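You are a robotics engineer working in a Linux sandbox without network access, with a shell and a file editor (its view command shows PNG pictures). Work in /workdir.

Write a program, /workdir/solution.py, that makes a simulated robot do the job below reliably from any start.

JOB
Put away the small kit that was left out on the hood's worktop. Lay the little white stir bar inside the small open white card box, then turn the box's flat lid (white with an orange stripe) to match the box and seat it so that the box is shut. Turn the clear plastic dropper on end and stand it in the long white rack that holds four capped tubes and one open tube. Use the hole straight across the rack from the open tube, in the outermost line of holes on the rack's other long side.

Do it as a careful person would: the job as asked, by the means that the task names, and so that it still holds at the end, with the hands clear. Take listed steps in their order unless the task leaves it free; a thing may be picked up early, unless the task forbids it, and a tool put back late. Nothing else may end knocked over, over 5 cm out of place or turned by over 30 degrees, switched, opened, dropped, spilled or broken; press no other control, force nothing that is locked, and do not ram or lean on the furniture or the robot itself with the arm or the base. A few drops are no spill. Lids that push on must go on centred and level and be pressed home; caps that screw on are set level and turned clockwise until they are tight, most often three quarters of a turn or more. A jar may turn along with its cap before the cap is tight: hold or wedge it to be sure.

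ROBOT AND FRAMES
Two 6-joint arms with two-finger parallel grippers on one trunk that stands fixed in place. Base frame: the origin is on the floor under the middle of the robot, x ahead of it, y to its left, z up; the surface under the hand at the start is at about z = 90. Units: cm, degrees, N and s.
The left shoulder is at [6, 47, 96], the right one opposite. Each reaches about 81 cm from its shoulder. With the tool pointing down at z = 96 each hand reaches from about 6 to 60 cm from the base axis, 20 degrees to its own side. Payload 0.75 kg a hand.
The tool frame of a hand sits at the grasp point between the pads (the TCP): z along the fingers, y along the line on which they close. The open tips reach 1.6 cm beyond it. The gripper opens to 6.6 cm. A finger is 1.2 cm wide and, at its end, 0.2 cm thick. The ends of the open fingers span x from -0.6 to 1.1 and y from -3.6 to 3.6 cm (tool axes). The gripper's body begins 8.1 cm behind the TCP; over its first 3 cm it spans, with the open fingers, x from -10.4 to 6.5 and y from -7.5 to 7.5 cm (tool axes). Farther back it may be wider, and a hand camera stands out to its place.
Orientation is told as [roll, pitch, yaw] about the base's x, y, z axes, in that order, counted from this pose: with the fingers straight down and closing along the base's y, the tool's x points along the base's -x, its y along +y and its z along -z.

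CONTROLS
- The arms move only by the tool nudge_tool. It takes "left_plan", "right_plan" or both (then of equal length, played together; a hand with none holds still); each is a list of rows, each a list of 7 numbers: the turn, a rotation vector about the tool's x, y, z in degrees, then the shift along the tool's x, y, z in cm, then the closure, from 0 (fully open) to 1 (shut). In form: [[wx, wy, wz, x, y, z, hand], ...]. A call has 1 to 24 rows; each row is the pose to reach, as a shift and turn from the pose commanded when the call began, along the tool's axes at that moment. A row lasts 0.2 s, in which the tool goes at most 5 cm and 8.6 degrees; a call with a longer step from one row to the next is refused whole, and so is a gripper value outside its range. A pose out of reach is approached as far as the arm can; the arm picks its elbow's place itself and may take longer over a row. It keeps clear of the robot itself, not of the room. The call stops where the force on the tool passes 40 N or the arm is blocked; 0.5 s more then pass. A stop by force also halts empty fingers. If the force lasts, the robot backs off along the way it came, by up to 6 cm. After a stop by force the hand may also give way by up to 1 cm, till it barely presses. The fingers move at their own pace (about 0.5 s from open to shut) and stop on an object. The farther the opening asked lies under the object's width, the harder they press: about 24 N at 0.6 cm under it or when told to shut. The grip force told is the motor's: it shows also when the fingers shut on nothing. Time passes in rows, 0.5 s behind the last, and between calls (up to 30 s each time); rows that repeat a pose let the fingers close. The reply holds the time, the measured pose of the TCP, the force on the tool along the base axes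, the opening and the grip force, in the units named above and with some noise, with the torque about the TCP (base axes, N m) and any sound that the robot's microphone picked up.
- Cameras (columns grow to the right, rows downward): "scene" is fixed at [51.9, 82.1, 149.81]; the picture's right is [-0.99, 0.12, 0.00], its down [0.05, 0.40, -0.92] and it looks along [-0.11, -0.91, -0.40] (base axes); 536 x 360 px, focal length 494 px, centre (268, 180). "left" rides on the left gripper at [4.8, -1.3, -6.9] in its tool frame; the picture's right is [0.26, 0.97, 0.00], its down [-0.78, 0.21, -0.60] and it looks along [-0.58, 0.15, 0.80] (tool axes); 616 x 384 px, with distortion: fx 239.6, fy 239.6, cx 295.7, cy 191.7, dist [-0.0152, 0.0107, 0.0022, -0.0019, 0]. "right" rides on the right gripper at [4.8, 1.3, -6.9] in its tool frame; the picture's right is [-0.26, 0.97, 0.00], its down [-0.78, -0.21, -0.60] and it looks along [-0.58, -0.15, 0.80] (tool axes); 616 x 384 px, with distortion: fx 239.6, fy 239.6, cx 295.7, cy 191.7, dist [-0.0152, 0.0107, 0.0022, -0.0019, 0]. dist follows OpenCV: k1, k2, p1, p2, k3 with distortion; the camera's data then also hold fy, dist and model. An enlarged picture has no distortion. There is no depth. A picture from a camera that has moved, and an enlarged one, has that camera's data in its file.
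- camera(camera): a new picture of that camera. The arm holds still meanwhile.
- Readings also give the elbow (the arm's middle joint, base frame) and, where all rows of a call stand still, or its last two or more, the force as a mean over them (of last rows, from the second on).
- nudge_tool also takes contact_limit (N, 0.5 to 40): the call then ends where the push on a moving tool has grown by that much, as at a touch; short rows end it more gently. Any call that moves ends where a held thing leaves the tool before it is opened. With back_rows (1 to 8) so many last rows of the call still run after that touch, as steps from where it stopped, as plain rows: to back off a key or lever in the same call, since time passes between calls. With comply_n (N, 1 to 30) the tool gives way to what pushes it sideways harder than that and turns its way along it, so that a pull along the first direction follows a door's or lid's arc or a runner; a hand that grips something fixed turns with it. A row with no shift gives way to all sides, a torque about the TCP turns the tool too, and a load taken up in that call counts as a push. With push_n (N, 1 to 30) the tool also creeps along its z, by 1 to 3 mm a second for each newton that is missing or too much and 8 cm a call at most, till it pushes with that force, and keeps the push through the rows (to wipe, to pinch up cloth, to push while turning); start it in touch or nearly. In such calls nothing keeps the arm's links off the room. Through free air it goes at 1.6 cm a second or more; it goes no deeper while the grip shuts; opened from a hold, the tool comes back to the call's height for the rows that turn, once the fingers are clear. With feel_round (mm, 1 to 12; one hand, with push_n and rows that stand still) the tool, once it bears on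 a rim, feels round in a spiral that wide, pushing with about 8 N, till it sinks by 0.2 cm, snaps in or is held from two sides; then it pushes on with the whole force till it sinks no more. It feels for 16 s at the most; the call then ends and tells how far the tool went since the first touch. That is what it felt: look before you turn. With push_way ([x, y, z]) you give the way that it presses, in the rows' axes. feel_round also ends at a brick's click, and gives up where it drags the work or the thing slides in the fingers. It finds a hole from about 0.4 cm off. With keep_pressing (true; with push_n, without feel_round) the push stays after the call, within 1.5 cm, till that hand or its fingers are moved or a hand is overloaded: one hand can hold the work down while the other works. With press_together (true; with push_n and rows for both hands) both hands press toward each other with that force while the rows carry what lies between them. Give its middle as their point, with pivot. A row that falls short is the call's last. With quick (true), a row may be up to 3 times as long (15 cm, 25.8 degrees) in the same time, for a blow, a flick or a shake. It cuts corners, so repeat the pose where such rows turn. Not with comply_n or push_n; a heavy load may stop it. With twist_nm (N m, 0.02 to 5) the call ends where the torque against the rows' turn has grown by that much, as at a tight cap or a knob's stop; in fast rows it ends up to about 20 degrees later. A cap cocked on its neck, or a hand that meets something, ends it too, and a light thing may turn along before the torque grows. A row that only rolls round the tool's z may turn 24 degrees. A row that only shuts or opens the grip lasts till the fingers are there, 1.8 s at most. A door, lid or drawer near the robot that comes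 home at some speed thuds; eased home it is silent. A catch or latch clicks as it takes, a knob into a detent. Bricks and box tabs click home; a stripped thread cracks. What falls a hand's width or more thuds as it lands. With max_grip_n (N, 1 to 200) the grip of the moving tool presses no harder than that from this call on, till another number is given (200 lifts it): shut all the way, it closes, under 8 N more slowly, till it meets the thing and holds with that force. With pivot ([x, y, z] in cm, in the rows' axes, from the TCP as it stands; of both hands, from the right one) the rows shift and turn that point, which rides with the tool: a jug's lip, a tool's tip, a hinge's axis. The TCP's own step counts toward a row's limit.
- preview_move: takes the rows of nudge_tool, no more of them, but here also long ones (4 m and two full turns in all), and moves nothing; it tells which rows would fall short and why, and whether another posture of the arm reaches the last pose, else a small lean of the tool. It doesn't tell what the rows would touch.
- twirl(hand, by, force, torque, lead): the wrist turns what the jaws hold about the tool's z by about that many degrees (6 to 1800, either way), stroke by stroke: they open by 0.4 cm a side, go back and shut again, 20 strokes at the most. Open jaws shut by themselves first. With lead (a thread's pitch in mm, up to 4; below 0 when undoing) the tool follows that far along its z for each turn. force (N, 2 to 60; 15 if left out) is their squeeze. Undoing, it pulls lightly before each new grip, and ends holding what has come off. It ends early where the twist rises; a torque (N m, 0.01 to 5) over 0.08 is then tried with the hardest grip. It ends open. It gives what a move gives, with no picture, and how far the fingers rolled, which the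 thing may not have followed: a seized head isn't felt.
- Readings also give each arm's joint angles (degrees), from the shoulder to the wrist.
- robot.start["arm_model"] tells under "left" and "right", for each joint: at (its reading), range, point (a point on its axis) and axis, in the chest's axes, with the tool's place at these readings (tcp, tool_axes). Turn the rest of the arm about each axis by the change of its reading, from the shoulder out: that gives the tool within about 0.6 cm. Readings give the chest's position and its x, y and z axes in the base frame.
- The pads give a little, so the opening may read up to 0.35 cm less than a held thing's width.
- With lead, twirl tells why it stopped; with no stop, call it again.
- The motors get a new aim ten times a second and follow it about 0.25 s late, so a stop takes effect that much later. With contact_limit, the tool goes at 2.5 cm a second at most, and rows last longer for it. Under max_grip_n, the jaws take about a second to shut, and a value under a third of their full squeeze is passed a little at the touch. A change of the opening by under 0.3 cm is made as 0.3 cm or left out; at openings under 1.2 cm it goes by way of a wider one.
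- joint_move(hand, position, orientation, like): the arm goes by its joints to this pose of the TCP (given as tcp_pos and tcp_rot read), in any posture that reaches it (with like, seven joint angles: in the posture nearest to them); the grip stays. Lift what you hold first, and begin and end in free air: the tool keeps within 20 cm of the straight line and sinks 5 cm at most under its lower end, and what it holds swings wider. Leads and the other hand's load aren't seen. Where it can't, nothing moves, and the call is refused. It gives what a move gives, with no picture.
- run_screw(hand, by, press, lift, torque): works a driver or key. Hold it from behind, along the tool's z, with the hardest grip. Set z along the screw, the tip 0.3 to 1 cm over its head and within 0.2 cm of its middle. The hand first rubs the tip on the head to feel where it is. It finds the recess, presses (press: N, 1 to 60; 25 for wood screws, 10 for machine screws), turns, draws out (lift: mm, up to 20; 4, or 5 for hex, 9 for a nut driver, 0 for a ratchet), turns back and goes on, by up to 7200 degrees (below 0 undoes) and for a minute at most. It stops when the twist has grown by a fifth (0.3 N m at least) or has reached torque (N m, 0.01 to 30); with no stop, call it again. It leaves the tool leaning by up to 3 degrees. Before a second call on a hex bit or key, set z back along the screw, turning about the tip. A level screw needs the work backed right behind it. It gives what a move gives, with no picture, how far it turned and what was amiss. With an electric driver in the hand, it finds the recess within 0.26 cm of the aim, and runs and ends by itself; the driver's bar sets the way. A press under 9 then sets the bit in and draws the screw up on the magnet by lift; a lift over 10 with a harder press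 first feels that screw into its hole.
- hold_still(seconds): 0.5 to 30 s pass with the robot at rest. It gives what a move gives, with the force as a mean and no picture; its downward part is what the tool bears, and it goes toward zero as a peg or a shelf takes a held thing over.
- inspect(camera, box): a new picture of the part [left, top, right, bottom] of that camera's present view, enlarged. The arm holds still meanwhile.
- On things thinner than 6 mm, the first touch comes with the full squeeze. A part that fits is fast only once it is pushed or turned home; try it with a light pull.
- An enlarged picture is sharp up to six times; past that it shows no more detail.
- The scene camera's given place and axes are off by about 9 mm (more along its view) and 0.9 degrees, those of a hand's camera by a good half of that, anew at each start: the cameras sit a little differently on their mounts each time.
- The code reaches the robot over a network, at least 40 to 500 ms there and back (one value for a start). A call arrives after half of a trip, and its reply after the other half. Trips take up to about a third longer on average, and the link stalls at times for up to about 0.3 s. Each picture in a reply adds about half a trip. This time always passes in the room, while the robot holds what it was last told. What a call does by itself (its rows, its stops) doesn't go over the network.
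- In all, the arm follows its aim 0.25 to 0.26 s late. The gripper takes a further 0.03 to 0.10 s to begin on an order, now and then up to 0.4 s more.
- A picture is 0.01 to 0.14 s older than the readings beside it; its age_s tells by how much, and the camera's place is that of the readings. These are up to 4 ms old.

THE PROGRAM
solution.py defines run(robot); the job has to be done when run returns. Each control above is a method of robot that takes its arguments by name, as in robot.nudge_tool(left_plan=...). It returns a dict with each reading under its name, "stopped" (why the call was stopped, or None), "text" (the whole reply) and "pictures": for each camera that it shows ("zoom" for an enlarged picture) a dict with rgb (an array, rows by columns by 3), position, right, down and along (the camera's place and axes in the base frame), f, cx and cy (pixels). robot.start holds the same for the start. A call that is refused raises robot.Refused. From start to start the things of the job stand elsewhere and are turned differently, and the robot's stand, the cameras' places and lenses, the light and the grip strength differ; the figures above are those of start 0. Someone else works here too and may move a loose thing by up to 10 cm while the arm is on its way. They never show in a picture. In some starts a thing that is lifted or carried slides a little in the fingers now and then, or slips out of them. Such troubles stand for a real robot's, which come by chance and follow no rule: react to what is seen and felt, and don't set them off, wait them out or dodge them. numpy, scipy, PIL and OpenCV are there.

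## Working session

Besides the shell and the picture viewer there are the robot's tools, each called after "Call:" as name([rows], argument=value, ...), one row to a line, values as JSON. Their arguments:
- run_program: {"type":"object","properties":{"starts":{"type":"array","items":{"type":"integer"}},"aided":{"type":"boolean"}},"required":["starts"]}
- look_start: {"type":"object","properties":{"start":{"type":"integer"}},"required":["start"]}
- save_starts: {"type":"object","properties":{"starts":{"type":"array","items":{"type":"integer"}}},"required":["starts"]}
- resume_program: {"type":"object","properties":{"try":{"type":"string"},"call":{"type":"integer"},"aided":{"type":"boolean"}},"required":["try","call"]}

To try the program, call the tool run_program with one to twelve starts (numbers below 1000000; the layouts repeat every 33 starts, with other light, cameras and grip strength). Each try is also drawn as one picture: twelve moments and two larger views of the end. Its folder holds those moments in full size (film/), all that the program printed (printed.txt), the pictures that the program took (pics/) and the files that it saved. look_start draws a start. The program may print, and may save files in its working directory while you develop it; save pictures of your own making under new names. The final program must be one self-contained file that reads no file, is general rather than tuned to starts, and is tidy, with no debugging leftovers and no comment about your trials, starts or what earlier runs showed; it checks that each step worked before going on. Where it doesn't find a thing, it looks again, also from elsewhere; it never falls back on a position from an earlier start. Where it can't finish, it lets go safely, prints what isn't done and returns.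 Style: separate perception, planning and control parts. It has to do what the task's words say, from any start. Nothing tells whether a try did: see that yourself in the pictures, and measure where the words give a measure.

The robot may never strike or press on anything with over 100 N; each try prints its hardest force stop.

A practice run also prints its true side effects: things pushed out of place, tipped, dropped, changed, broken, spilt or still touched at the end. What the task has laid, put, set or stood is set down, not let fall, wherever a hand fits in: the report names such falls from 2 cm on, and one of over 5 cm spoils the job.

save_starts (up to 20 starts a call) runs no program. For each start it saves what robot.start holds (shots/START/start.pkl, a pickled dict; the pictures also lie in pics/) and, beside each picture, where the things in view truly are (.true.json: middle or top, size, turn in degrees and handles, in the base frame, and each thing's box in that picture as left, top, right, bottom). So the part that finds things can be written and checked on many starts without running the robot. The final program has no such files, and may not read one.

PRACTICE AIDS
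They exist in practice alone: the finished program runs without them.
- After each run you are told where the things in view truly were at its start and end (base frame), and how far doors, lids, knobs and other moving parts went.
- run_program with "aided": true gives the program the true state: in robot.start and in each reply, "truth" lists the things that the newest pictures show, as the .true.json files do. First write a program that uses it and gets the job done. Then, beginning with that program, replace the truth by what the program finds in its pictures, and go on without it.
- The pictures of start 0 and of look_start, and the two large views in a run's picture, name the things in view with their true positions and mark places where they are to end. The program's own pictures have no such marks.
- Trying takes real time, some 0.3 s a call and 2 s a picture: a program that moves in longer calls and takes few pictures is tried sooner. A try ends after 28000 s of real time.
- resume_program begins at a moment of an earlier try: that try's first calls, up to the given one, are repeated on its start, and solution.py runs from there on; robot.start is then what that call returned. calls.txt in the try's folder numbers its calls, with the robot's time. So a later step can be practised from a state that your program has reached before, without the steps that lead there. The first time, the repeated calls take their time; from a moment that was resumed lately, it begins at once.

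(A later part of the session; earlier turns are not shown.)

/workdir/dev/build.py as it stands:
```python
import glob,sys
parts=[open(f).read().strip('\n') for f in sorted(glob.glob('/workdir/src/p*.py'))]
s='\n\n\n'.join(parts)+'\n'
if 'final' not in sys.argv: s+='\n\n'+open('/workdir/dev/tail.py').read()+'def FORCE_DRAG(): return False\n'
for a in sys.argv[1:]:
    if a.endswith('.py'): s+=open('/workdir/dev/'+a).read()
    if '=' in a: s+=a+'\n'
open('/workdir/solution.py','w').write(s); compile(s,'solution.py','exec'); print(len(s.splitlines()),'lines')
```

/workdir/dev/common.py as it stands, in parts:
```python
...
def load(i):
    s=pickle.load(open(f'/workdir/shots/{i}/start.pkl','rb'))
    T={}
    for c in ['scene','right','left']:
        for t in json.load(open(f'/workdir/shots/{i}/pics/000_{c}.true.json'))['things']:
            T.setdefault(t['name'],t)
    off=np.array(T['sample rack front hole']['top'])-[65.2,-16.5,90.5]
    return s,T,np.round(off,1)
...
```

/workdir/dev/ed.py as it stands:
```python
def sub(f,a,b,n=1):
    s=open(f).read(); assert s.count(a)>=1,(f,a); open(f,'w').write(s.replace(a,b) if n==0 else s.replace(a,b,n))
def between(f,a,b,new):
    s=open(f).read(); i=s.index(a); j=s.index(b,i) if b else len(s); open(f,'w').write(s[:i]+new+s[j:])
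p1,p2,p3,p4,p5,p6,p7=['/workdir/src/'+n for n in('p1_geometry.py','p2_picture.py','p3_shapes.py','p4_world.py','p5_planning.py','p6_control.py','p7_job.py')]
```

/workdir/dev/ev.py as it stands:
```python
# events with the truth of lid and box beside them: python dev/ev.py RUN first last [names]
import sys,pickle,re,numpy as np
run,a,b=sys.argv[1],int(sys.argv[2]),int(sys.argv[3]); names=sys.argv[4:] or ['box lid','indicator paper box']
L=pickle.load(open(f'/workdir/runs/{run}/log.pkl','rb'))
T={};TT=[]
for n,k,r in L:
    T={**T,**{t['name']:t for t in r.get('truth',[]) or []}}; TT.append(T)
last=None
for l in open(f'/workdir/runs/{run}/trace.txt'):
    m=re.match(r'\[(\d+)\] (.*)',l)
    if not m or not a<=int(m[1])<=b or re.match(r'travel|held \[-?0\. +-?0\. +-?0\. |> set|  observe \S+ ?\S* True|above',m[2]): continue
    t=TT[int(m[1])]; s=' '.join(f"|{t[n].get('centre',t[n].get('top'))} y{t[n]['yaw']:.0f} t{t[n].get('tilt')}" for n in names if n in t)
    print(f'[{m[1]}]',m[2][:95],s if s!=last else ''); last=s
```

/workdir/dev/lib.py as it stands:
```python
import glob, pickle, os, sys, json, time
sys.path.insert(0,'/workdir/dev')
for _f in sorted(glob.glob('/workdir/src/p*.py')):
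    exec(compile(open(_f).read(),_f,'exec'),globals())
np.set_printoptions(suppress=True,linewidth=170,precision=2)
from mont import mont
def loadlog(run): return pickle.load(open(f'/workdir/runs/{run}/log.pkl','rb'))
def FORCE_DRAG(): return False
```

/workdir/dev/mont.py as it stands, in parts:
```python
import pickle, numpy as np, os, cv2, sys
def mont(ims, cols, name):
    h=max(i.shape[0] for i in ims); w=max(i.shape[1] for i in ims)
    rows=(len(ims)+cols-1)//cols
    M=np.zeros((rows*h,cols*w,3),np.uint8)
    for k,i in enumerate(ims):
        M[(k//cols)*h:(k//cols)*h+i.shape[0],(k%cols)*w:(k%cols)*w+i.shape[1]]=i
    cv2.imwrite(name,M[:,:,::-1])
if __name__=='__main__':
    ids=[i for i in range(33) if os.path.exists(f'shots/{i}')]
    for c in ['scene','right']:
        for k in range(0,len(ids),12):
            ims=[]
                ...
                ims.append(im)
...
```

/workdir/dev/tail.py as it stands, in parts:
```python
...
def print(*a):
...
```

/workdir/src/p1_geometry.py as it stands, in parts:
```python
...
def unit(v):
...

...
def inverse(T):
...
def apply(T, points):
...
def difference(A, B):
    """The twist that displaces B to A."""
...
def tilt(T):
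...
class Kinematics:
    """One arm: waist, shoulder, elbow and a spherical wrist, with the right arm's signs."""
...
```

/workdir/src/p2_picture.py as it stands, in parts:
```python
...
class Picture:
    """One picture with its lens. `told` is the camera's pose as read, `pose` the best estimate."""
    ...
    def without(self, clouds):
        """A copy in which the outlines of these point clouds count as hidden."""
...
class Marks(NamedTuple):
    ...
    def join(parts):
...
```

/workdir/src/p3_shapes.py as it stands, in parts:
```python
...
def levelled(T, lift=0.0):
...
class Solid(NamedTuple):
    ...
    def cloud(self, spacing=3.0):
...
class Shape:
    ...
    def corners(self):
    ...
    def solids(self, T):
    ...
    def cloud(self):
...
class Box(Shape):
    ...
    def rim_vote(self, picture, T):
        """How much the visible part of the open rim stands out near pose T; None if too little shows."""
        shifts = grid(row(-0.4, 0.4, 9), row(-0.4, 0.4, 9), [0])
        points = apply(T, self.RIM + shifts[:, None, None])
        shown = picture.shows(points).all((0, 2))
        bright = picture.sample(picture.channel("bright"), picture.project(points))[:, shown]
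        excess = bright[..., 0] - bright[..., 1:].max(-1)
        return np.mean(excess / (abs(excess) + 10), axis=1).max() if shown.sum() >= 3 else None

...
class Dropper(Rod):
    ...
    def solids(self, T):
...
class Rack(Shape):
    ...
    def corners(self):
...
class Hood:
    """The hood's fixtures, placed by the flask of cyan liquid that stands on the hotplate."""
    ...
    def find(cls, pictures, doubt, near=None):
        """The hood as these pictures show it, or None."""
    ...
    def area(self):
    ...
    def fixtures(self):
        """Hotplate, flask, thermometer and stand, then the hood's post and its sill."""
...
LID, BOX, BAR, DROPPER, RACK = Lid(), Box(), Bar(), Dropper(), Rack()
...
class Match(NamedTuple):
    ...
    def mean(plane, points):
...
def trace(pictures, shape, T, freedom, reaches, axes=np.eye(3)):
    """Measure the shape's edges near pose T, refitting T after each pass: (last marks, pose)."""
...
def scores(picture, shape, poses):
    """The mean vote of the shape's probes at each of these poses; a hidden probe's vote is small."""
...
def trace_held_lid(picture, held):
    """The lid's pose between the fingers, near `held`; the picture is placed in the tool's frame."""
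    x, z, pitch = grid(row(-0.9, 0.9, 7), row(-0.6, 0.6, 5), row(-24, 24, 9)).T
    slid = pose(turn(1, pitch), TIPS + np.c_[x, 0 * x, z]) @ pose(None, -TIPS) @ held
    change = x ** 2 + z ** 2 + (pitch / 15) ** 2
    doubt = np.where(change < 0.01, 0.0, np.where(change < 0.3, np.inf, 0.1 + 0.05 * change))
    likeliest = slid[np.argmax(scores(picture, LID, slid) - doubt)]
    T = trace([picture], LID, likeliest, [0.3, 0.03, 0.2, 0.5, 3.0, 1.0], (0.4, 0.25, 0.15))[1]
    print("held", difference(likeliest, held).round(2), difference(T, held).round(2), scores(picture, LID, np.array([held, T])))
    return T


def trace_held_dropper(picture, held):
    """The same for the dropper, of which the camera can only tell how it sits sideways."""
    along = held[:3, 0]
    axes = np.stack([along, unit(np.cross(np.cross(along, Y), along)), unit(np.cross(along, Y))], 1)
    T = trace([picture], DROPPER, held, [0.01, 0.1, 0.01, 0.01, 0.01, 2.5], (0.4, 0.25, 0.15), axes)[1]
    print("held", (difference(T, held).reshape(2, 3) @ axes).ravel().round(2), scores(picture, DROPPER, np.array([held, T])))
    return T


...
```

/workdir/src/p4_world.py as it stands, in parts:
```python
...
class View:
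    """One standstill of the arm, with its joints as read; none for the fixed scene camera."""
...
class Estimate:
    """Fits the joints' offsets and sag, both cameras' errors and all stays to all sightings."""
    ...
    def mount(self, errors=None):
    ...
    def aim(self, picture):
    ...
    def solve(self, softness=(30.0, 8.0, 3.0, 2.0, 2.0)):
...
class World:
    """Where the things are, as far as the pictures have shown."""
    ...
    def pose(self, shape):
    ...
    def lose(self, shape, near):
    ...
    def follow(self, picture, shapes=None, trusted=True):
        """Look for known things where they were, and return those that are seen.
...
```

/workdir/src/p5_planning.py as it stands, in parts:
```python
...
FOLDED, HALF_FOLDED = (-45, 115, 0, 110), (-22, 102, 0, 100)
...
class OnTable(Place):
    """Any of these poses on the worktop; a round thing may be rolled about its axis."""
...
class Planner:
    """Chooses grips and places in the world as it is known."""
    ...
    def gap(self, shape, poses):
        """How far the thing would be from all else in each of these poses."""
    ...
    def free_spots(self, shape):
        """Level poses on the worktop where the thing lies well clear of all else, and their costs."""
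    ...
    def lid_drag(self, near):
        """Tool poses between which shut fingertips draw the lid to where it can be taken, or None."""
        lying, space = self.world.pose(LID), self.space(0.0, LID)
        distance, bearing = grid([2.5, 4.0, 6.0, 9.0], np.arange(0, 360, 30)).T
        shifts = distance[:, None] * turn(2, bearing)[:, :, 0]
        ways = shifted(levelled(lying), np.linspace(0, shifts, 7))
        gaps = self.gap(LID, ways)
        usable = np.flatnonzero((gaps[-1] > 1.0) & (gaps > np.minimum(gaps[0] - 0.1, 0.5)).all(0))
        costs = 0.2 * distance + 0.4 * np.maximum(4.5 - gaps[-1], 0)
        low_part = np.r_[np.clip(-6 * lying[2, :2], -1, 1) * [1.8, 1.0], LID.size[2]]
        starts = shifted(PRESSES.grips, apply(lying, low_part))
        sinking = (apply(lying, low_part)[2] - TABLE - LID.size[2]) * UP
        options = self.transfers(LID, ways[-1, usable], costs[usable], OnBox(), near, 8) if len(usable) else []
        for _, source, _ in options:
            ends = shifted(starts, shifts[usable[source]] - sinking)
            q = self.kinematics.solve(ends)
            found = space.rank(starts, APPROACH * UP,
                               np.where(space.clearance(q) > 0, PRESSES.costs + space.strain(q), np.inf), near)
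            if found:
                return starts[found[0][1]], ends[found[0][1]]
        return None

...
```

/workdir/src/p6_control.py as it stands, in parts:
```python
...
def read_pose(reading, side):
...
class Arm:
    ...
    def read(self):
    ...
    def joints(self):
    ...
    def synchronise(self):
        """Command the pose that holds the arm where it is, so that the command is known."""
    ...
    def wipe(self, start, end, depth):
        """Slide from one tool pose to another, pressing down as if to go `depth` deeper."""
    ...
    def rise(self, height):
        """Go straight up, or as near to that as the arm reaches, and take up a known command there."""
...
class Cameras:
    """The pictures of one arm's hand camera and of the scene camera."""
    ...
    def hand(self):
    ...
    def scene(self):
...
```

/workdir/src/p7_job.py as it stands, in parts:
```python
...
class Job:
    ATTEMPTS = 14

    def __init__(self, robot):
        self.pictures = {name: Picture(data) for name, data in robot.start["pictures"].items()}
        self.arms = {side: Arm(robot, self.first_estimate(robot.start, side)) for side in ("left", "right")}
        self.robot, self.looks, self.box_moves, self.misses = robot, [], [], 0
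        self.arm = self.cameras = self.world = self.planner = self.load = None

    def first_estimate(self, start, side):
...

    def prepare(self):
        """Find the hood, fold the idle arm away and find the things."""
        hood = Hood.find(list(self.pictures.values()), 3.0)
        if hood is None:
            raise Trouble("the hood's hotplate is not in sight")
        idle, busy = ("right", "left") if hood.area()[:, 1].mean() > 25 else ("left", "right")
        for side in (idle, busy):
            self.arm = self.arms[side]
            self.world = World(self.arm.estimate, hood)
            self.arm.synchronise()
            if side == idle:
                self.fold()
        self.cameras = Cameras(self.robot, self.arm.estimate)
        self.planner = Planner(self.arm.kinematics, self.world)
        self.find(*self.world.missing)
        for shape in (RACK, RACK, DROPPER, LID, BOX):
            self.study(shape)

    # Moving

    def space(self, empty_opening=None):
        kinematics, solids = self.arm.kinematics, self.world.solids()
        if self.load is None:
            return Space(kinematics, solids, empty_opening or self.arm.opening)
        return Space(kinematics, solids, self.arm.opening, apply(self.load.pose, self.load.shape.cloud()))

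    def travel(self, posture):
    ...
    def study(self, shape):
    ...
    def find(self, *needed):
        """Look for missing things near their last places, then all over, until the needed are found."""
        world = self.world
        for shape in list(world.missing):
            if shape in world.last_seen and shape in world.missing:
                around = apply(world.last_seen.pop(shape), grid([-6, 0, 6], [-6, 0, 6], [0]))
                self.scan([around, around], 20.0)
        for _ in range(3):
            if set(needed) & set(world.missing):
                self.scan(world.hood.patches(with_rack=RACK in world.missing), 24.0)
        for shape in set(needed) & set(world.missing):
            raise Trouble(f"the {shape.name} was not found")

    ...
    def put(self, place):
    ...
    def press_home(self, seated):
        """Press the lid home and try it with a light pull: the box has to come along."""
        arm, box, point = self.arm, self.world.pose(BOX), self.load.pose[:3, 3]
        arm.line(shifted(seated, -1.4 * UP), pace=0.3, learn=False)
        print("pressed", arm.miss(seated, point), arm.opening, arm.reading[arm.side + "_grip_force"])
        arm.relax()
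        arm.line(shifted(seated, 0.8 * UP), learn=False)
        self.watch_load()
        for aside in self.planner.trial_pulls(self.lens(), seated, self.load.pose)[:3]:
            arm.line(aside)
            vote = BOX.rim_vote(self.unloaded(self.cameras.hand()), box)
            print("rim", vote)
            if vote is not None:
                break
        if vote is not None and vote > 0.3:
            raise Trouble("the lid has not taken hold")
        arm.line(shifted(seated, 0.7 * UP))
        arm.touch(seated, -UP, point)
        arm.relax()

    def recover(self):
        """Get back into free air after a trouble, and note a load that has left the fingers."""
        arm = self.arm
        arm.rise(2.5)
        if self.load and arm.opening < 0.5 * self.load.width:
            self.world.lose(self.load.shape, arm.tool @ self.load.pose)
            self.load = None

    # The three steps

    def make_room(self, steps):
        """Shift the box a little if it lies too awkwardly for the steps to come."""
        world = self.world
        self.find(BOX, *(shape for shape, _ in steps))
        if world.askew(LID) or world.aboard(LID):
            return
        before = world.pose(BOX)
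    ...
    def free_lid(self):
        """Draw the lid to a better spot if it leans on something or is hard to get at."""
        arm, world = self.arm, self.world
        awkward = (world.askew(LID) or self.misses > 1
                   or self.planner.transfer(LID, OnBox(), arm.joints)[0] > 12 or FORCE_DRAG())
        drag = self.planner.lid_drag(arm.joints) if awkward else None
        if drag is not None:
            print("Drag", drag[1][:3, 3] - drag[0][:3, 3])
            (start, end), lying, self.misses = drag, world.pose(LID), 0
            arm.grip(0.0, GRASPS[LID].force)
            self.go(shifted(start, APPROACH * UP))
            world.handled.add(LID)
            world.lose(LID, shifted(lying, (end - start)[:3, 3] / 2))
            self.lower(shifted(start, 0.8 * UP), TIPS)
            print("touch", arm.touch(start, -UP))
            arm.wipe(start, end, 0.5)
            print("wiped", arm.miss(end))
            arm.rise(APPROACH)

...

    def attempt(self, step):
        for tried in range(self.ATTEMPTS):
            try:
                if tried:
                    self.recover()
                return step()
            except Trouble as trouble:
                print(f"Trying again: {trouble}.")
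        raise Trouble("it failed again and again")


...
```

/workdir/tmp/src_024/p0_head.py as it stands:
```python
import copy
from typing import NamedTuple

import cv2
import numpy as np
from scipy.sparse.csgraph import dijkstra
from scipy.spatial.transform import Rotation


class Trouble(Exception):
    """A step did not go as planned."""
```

View /workdir/tmp/a.png

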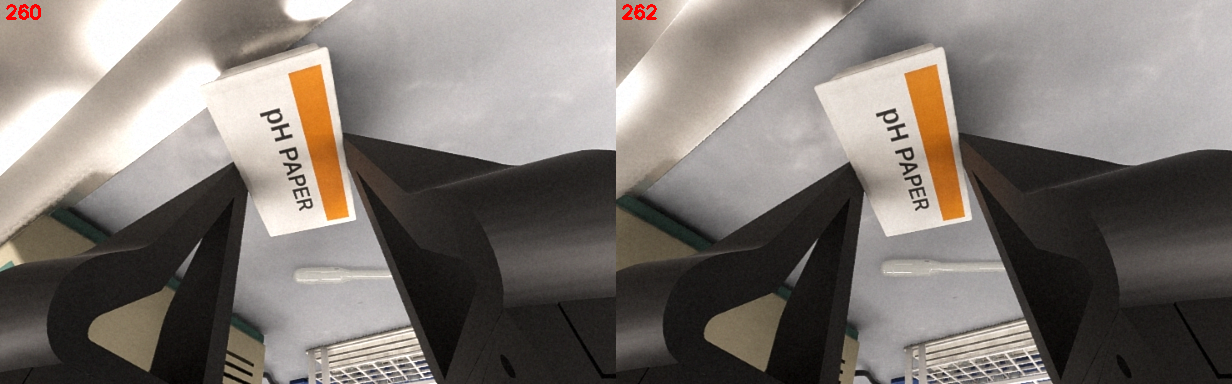

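```bash
cd /workdir; cat > dev/aimed.py <<'EOF'
# rebuild aimed pictures of a run from its log and notes
from lib import *
class Run:
    def __init__(s,run):
        s.L=loadlog(run); s.N=pickle.load(open(f'/workdir/runs/{run}/notes.pkl','rb')); st=s.L[0][2]
        s.side=s.N[0].get('side','right'); s.kin=Kinematics(st,s.side)
        s.est=Estimate(s.kin,inverse(read_pose(st,s.side))@Picture(st['pictures'][s.side]).told,Picture(st['pictures']['scene']).told)
        s.trace=open(f'/workdir/runs/{run}/trace.txt').read()
    def note(s,i): return ([n for n in s.N if n['call']<=i] or s.N[:1])[-1]
    def pic(s,i):
        s.est.errors=s.note(i)['errors']; P=s.L[i][2]['pictures']; p=Picture(P['zoom'] if 'zoom' in P else P[s.side])
        j=i
        while 'zoom' in s.L[j][2]['pictures']: j-=1
        p.view=View(s.kin.solve(Picture(s.L[j][2]['pictures'][s.side]).told@inverse(s.est.told_mount))); return s.est.aim(p)
    def tool(s,p): return p.pose@inverse(s.est.mount())
    def truth(s,i):
        T={}
        for n,k,r in s.L[:i+1]: T.update({t['name']:t for t in r.get('truth',[]) or []})
        return T
EOF
cat > dev/t29.py <<'EOF'
from aimed import *
import re
for d in sorted(glob.glob('/workdir/runs/0[12]*_start*')):
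    run=d.split('/')[-1]
    if not os.path.exists(d+'/notes.pkl') or run<'015': continue
    try: R=Run(run)
    except Exception: continue
    for m in re.finditer(r'\[(\d+)\] rim (\S+)',R.trace):
        i=int(m[1]); n=R.note(i); p=R.pic(i)
        if not n['load'] or 'box' not in n['stays']: continue
        lid=R.tool(p)@n['load'][1]; box=n['stays']['box']; hood=Hood(n['hood'],0)
        a=p.without([s.cloud(1.2) for s in LID.solids(lid)])
        b=a.without([apply(lid,BOX.corners()*[1.06,1.1,-1])])
        c=b.without([s.cloud() for s in hood.fixtures()])
        T=R.truth(i); lat=T['indicator paper box']['centre'][2]>91.6
        f=lambda v:'None' if v is None else '%.2f'%v
        print(run,i,'latched' if lat else 'LOOSE',m[2][:5],[f(BOX.rim_vote(x,box)) for x in(a,b,c)])
EOF
python dev/t29.py 2>&1 | tail -70
```

```text
015_start14 124 latched -0.08 ['-0.09', '-0.15', '-0.01']
015_start16 112 LOOSE None ['None', 'None', 'None']
015_start16 136 latched -0.25 ['-0.21', '-0.21', '-0.21']
015_start25 152 LOOSE 0.875 ['0.87', '0.87', '0.87']
015_start25 177 LOOSE 0.869 ['0.87', '0.87', '0.87']
015_start25 199 LOOSE 0.875 ['0.88', '0.88', '0.88']
015_start25 221 LOOSE 0.860 ['0.86', '0.87', '0.87']
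015_start25 248 LOOSE 0.865 ['0.86', '0.86', '0.86']
015_start4 123 latched -0.00 ['0.00', '0.00', '0.00']
018_start0 151 latched -0.22 ['-0.20', '-0.20', '-0.20']
018_start10 162 latched -0.22 ['None', 'None', 'None']
018_start16 117 latched -0.30 ['-0.29', '-0.29', '-0.29']
018_start2 121 latched -0.25 ['-0.05', '0.11', '0.11']
018_start25 182 latched -0.04 ['-0.08', '-0.08', '-0.08']
018_start3 235 latched 0.016 ['0.02', '0.16', '0.16']
018_start5 124 latched 0.008 ['0.01', '0.07', '0.07']
018_start7 119 latched 0.113 ['0.11', '0.11', '0.11']
018_start9 126 latched -0.18 ['-0.10', '0.05', '0.05']
019_start12 124 latched -0.14 ['-0.16', '-0.16', '-0.16']
019_start13 143 latched -0.05 ['0.03', '0.03', '-0.12']
019_start15 111 latched -0.14 ['-0.16', '-0.16', '-0.16']
019_start17 113 latched -0.23 ['-0.19', '-0.21', '-0.21']
019_start18 124 latched 0.021 ['0.09', '0.16', '0.16']
019_start20 113 latched -0.25 ['-0.22', '-0.16', '-0.16']
019_start23 111 LOOSE 0.829 ['0.84', '0.84', '0.84']
019_start23 139 latched -0.05 ['-0.06', '-0.06', '-0.06']
019_start8 145 latched -0.15 ['-0.12', 'None', 'None']
026_start2 262 latched 0.324 ['0.32', '0.48', 'None']
026_start20 285 latched 0.054 ['0.05', '0.05', '0.05']
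026_start3 257 latched -0.09 ['-0.10', '0.11', '0.11']
```

```bash
cd /workdir/dev; cat > /tmp/e5.py <<'EOF'
from ed import *
sub(p3,"if shown.sum() >= 3 else None","if shown.sum() >= 4 else None")
sub(p7,"vote > 0.3:","vote > 0.58:")
between(p3,"    doubt = np.where(change < 0.01","def trace_held_dropper",'''    likeliest = slid[np.argmax(scores(picture, LID, slid) - 0.05 * change)]
    fits = np.array([trace([picture], LID, T, [0.3, 0.03, 0.2, 0.5, 3.0, 1.0], (0.4, 0.25, 0.15))[1]
                     for T in (held, likeliest)])
    T = fits[np.argmax(scores(picture, LID, fits) - [0.0, 0.1])]
    print("held", difference(T, held).round(2), scores(picture, LID, fits))
    return T


''')
sub(p5,'''        costs = 0.2 * distance + 0.4 * np.maximum(4.5 - gaps[-1], 0)
        low_part = np.r_[np.clip(-6 * lying[2, :2], -1, 1) * [1.8, 1.0], LID.size[2]]
''','''        costs = 0.2 * distance + 0.4 * np.maximum(4.5 - gaps[-1], 0) - 8 * unit(shifts) @ lying[:3, 2]
        low_part = np.r_[np.clip(-6 * lying[2, :2], -1, 1) * [1.2, 0.5], LID.size[2]]
''')
sub(p7,"arm.wipe(start, end, 0.5)","arm.wipe(start, end, 0.5 + tilt(lying) / 80)")
open('/workdir/src/p0_head.py','a').write('''

class Missing(Trouble):
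    """A thing was not found, though it was looked for all over."""
''')
sub(p7,'raise Trouble(f"the {shape.name} was not found")','raise Missing(f"the {shape.name} was not found")')
sub('ev.py',r"held \[-?0\. +-?0\. +-?0\. |","held|")
EOF
PYTHONPATH=. python /tmp/e5.py; cd ..; ls runs/019_start6/; python dev/rep.py 019 6; cat dev/t25.py dev/t26.py dev/t27.py; cat dev/viz.py
```

```text
calls.txt
film
film.png
log.pkl
notes.pkl
pics
printed.txt
solution.py
trace.txt
019_start6 bar [-12.2   4.   -0.8] lid [-5.3 10.3 -1.2] -11 drp [-10.2   3.5   0.2] tilt 0 rim [] picks 4 lose ['stir bar', 'lid', 'box', 'dropper', 'box', 'lid', 'box']
     [74] Trying again: the box was not found.
     [111] Trying again: the box was not found.
     [117] Trying again: no grip takes the stir bar to its place.
     [119] Trying again: no grip takes the stir bar to its place.
     [121] Trying again: no grip takes the stir bar to its place.
     [122] Traceback (most recent call last):
         raise Trouble("it failed again and again")
     <run_path>.Trouble: it failed again and again
from lib import *
L=loadlog(sys.argv[1]); last={}
for i,(n,k,r) in enumerate(L):
    for t in r.get('truth',[]) or []:
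        if t['name'] in('thermometer','large flask'):
            v=(t['centre'],t['yaw'])
            if last.get(t['name'])!=v: print(i,n,t['name'],v,r.get('right_tcp_pos'),r.get('right_elbow'),r.get('right_joint angles')); last[t['name']]=v
from viz import *
ims=[]
for run in ['019_start6','019_start22','019_start19','018_start3']:
    L=loadlog(run); acc=np.zeros((60,60)); cnt=acc.copy()
    for n,k,r in L:
        if n!='camera' or k['camera']=='scene': continue
        p=Picture(r['pictures'][k['camera']]); t=[x for x in L[0][2]['truth'] if x['name']=='large flask'][0]['centre']
        pts=grid(np.arange(t[0]-12,t[0]+12,.5),np.arange(t[1]+10,t[1]+42,.5),[90]); ok=p.shows(pts); pts=pts[ok]
        if not len(pts): continue
        v=p.sample(p.channel('bright'),p.project(pts)); d=unit(pts-p.eye); ij=((d[:,:2]+1)*29.99).astype(int)
        np.add.at(acc,(ij[:,0],ij[:,1]),v); np.add.at(cnt,(ij[:,0],ij[:,1]),1)
    m=acc/np.maximum(cnt,1); print(run,np.percentile(m[cnt>5],[5,50,95]))
    im=cv2.applyColorMap(np.clip((m-100)*255/155,0,255).astype(np.uint8),cv2.COLORMAP_JET)[::-1,::-1,::-1]; ims.append(cv2.resize(im,None,fx=4,fy=4,interpolation=0))
mont(ims,4,'/workdir/tmp/a.png')
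out=[]
for d in sorted(glob.glob('/workdir/runs/01[589]_start*')):
    try: L=pickle.load(open(d+'/log.pkl','rb'))
    except Exception: continue
    f=[(r['pictures'][k['camera']]['rgb'].min(2)>=250).mean() for n,k,r in L if n=='camera' and k['camera']!='scene']
    z=[(r['pictures']['zoom']['rgb'].min(2)>=250).mean() for n,k,r in L if n=='inspect']
    out.append(f"{d.split('start')[1]}:{np.median(f):.2f}/{max(f):.2f}/{np.median(z):.2f}")
print(*out)
from viz import *
for run in ['019_start6','019_start19','019_start22']:
    L=loadlog(run); rows=[]; w=6.6
    for i,(n,k,r) in enumerate(L):
        w=r.get('right_width',w)
        if n!='camera' or k['camera']=='scene': continue
        p=Picture(r['pictures'][k['camera']]); t=[x for x in L[0][2]['truth'] if x['name']=='large flask'][0]['centre']
        pts=grid(np.arange(t[0]-10,t[0]+12,1),np.arange(t[1]+12,t[1]+42,1),[90]); pts=pts[p.shows(pts)]
        if len(pts)<30: continue
        d=unit(pts-p.eye); v=p.sample(p.channel('bright'),p.project(pts))
        rows.append(np.c_[v,np.exp(-(d[:,0]/0.25)**2),d[:,0],d[:,1],np.tile([p.pose[0,2],p.pose[1,2],w/6.6,p.eye[0]/10,1],(len(v),1))])
    a=np.concatenate(rows); c=np.linalg.lstsq(a[:,1:],a[:,0],rcond=None)[0]; print(run,'band dx dy ax ay w ex',c,np.std(a[:,0]),np.std(a[:,0]-a[:,1:]@c))
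from lib import *
def draw(pic,items,k=1.0,gamma=1.0):
    """items: (shape,T,marks,label)"""
    im=cv2.resize((255*(pic.rgb/255)**gamma).astype(np.uint8),None,fx=k,fy=k,interpolation=cv2.INTER_CUBIC)
    P=lambda uv:tuple(np.rint(((uv+.5)*k-.5)*16).astype(int).tolist())
    for shape,T,marks,label in items:
        if T is None: continue
        for e in shape.edges(apply(inverse(T),pic.eye)):
            e=e.moved(T); a,b=pic.project(e.start),pic.project(e.end)
            if min(a.min(),b.min())>-900: cv2.line(im,P(a),P(b),(255,0,255),1,cv2.LINE_AA,4)
        if marks is not None:
            for uv in pic.pixel(marks.seen): cv2.circle(im,P(uv),32,(0,160,0),-1,cv2.LINE_AA,4)
        u=pic.project(T[:3,3])*k
        if label: cv2.putText(im,label,(int(u[0])+8,int(u[1])+20),0,0.45,(200,0,0),1,cv2.LINE_AA)
    return im
def truthpose(t): return flat(t['centre'][0],t['centre'][1],t['yaw'])
NAMES={'lid':'box lid','box':'indicator paper box','stir bar':'stir bar','dropper':'dropper'}
```

```bash
cd /workdir/dev; cat > /tmp/e6.py <<'EOF'
from ed import *
between(p7,'    def prepare(self):','    # Moving','''    def find_hood(self):
        """Find the hood in the first pictures, or else with the arms drawn back out of the way."""
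        hood = Hood.find(list(self.pictures.values()), 3.0)
        for fold in (HALF_FOLDED, FOLDED):
            if hood is None:
                for arm in self.arms.values():
                    arm.follow([[arm.joints[0], *fold, arm.joints[5]]])
                cameras = [Cameras(self.robot, arm.estimate) for arm in self.arms.values()]
                hood = Hood.find([cameras[0].scene()] + [camera.hand() for camera in cameras], 3.0)
        if hood is None:
            raise Missing("the hood's hotplate was not found")
        return hood

    def prepare(self):
        """Choose the arm that is nearer to the work, and fold the other one away."""
        for arm in self.arms.values():
            arm.synchronise()
        hood = self.find_hood()
        idle, busy = ("right", "left") if hood.area()[:, 1].mean() > 25 else ("left", "right")
        self.arm, self.world = self.arms[idle], World(self.arms[idle].estimate, hood)
        self.fold()
        self.arm, self.world = self.arms[busy], World(self.arms[busy].estimate, hood)
        self.cameras = Cameras(self.robot, self.arm.estimate)
        self.planner = Planner(self.arm.kinematics, self.world)

    def survey(self):
        """Find all the things, and look at them closely enough to learn the arm's errors."""
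        self.find(*self.world.missing)
        for shape in (RACK, RACK, DROPPER, LID, BOX):
            self.study(shape)

''')
between(p7,'    def recover(self):','    # The three steps','''    def lay_down(self):
        """Put the load on a free part of the worktop close by."""
        shape, here = self.load.shape, levelled(self.arm.tool @ self.load.pose)
        spots, costs = self.planner.free_spots(shape)
        if self.planner.gap(shape, here) > 0.3:
            spots, costs = np.r_[spots, [here]], np.r_[costs, 0.0]
        self.put(OnTable(shape, spots, costs + abs(difference(spots, here)) @ [0.2, 0.2, 0, 0, 0, 0.02]))

    def recover(self):
        """Get back into free air after a trouble, and keep a load only if it is worth another try."""
        arm, load = self.arm, self.load
        if load and arm.opening < 0.5 * load.width:
            self.world.lose(load.shape, arm.tool @ load.pose)
            self.load = load = None
        arm.rise(7.0 if load and load.shape is DROPPER else 2.5)
        self.setbacks = self.setbacks + 1 if load else 0
        if load and (load.shape in (BOX, DROPPER) or self.setbacks > 2):
            self.lay_down()

''')
sub(p7,"self.robot, self.looks, self.box_moves, self.misses = robot, [], [], 0","self.robot, self.looks, self.box_moves = robot, [], []\n        self.misses = self.setbacks = 0")
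between(p7,'    def attempt(self',None,'''    def withdraw(self):
        """Put down what is still held, and take the arm out of the way."""
        if self.load:
            self.lay_down()
        self.fold()

    def attempt(self, step):
        """Do a step, and try again after a trouble as long as there is patience left."""
        patience = self.PATIENCE
        while True:
            try:
                if patience < self.PATIENCE and self.arm:
                    self.recover()
                return step()
            except Trouble as trouble:
                patience -= self.PATIENCE / 2 if isinstance(trouble, Missing) else 1
                if patience <= 0:
                    raise
                print(f"Trying again: {trouble}.")


def run(robot):
    job = Job(robot)
    steps = [("laying the stir bar in the box", job.lay_bar),
             ("shutting the box with its lid", job.seat_lid),
             ("standing the dropper in the rack", job.stand_dropper)]
    try:
        job.attempt(job.prepare)
        job.attempt(job.survey)
        while steps:
            job.attempt(steps[0][1])
            del steps[0]
    except Trouble as trouble:
        print(f"Giving up, as {trouble}. Not done: {', '.join(name for name, _ in steps)}.")
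    try:
        if job.arm:
            job.attempt(job.withdraw)
    except Trouble as trouble:
        print(f"The arm could not be taken out of the way, as {trouble}.")
''')
sub(p7,"ATTEMPTS = 14","PATIENCE = 14")
EOF
PYTHONPATH=. python /tmp/e6.py; cd ..; python dev/build.py "Job.PATIENCE=10"
```

```text
2394 lines
```

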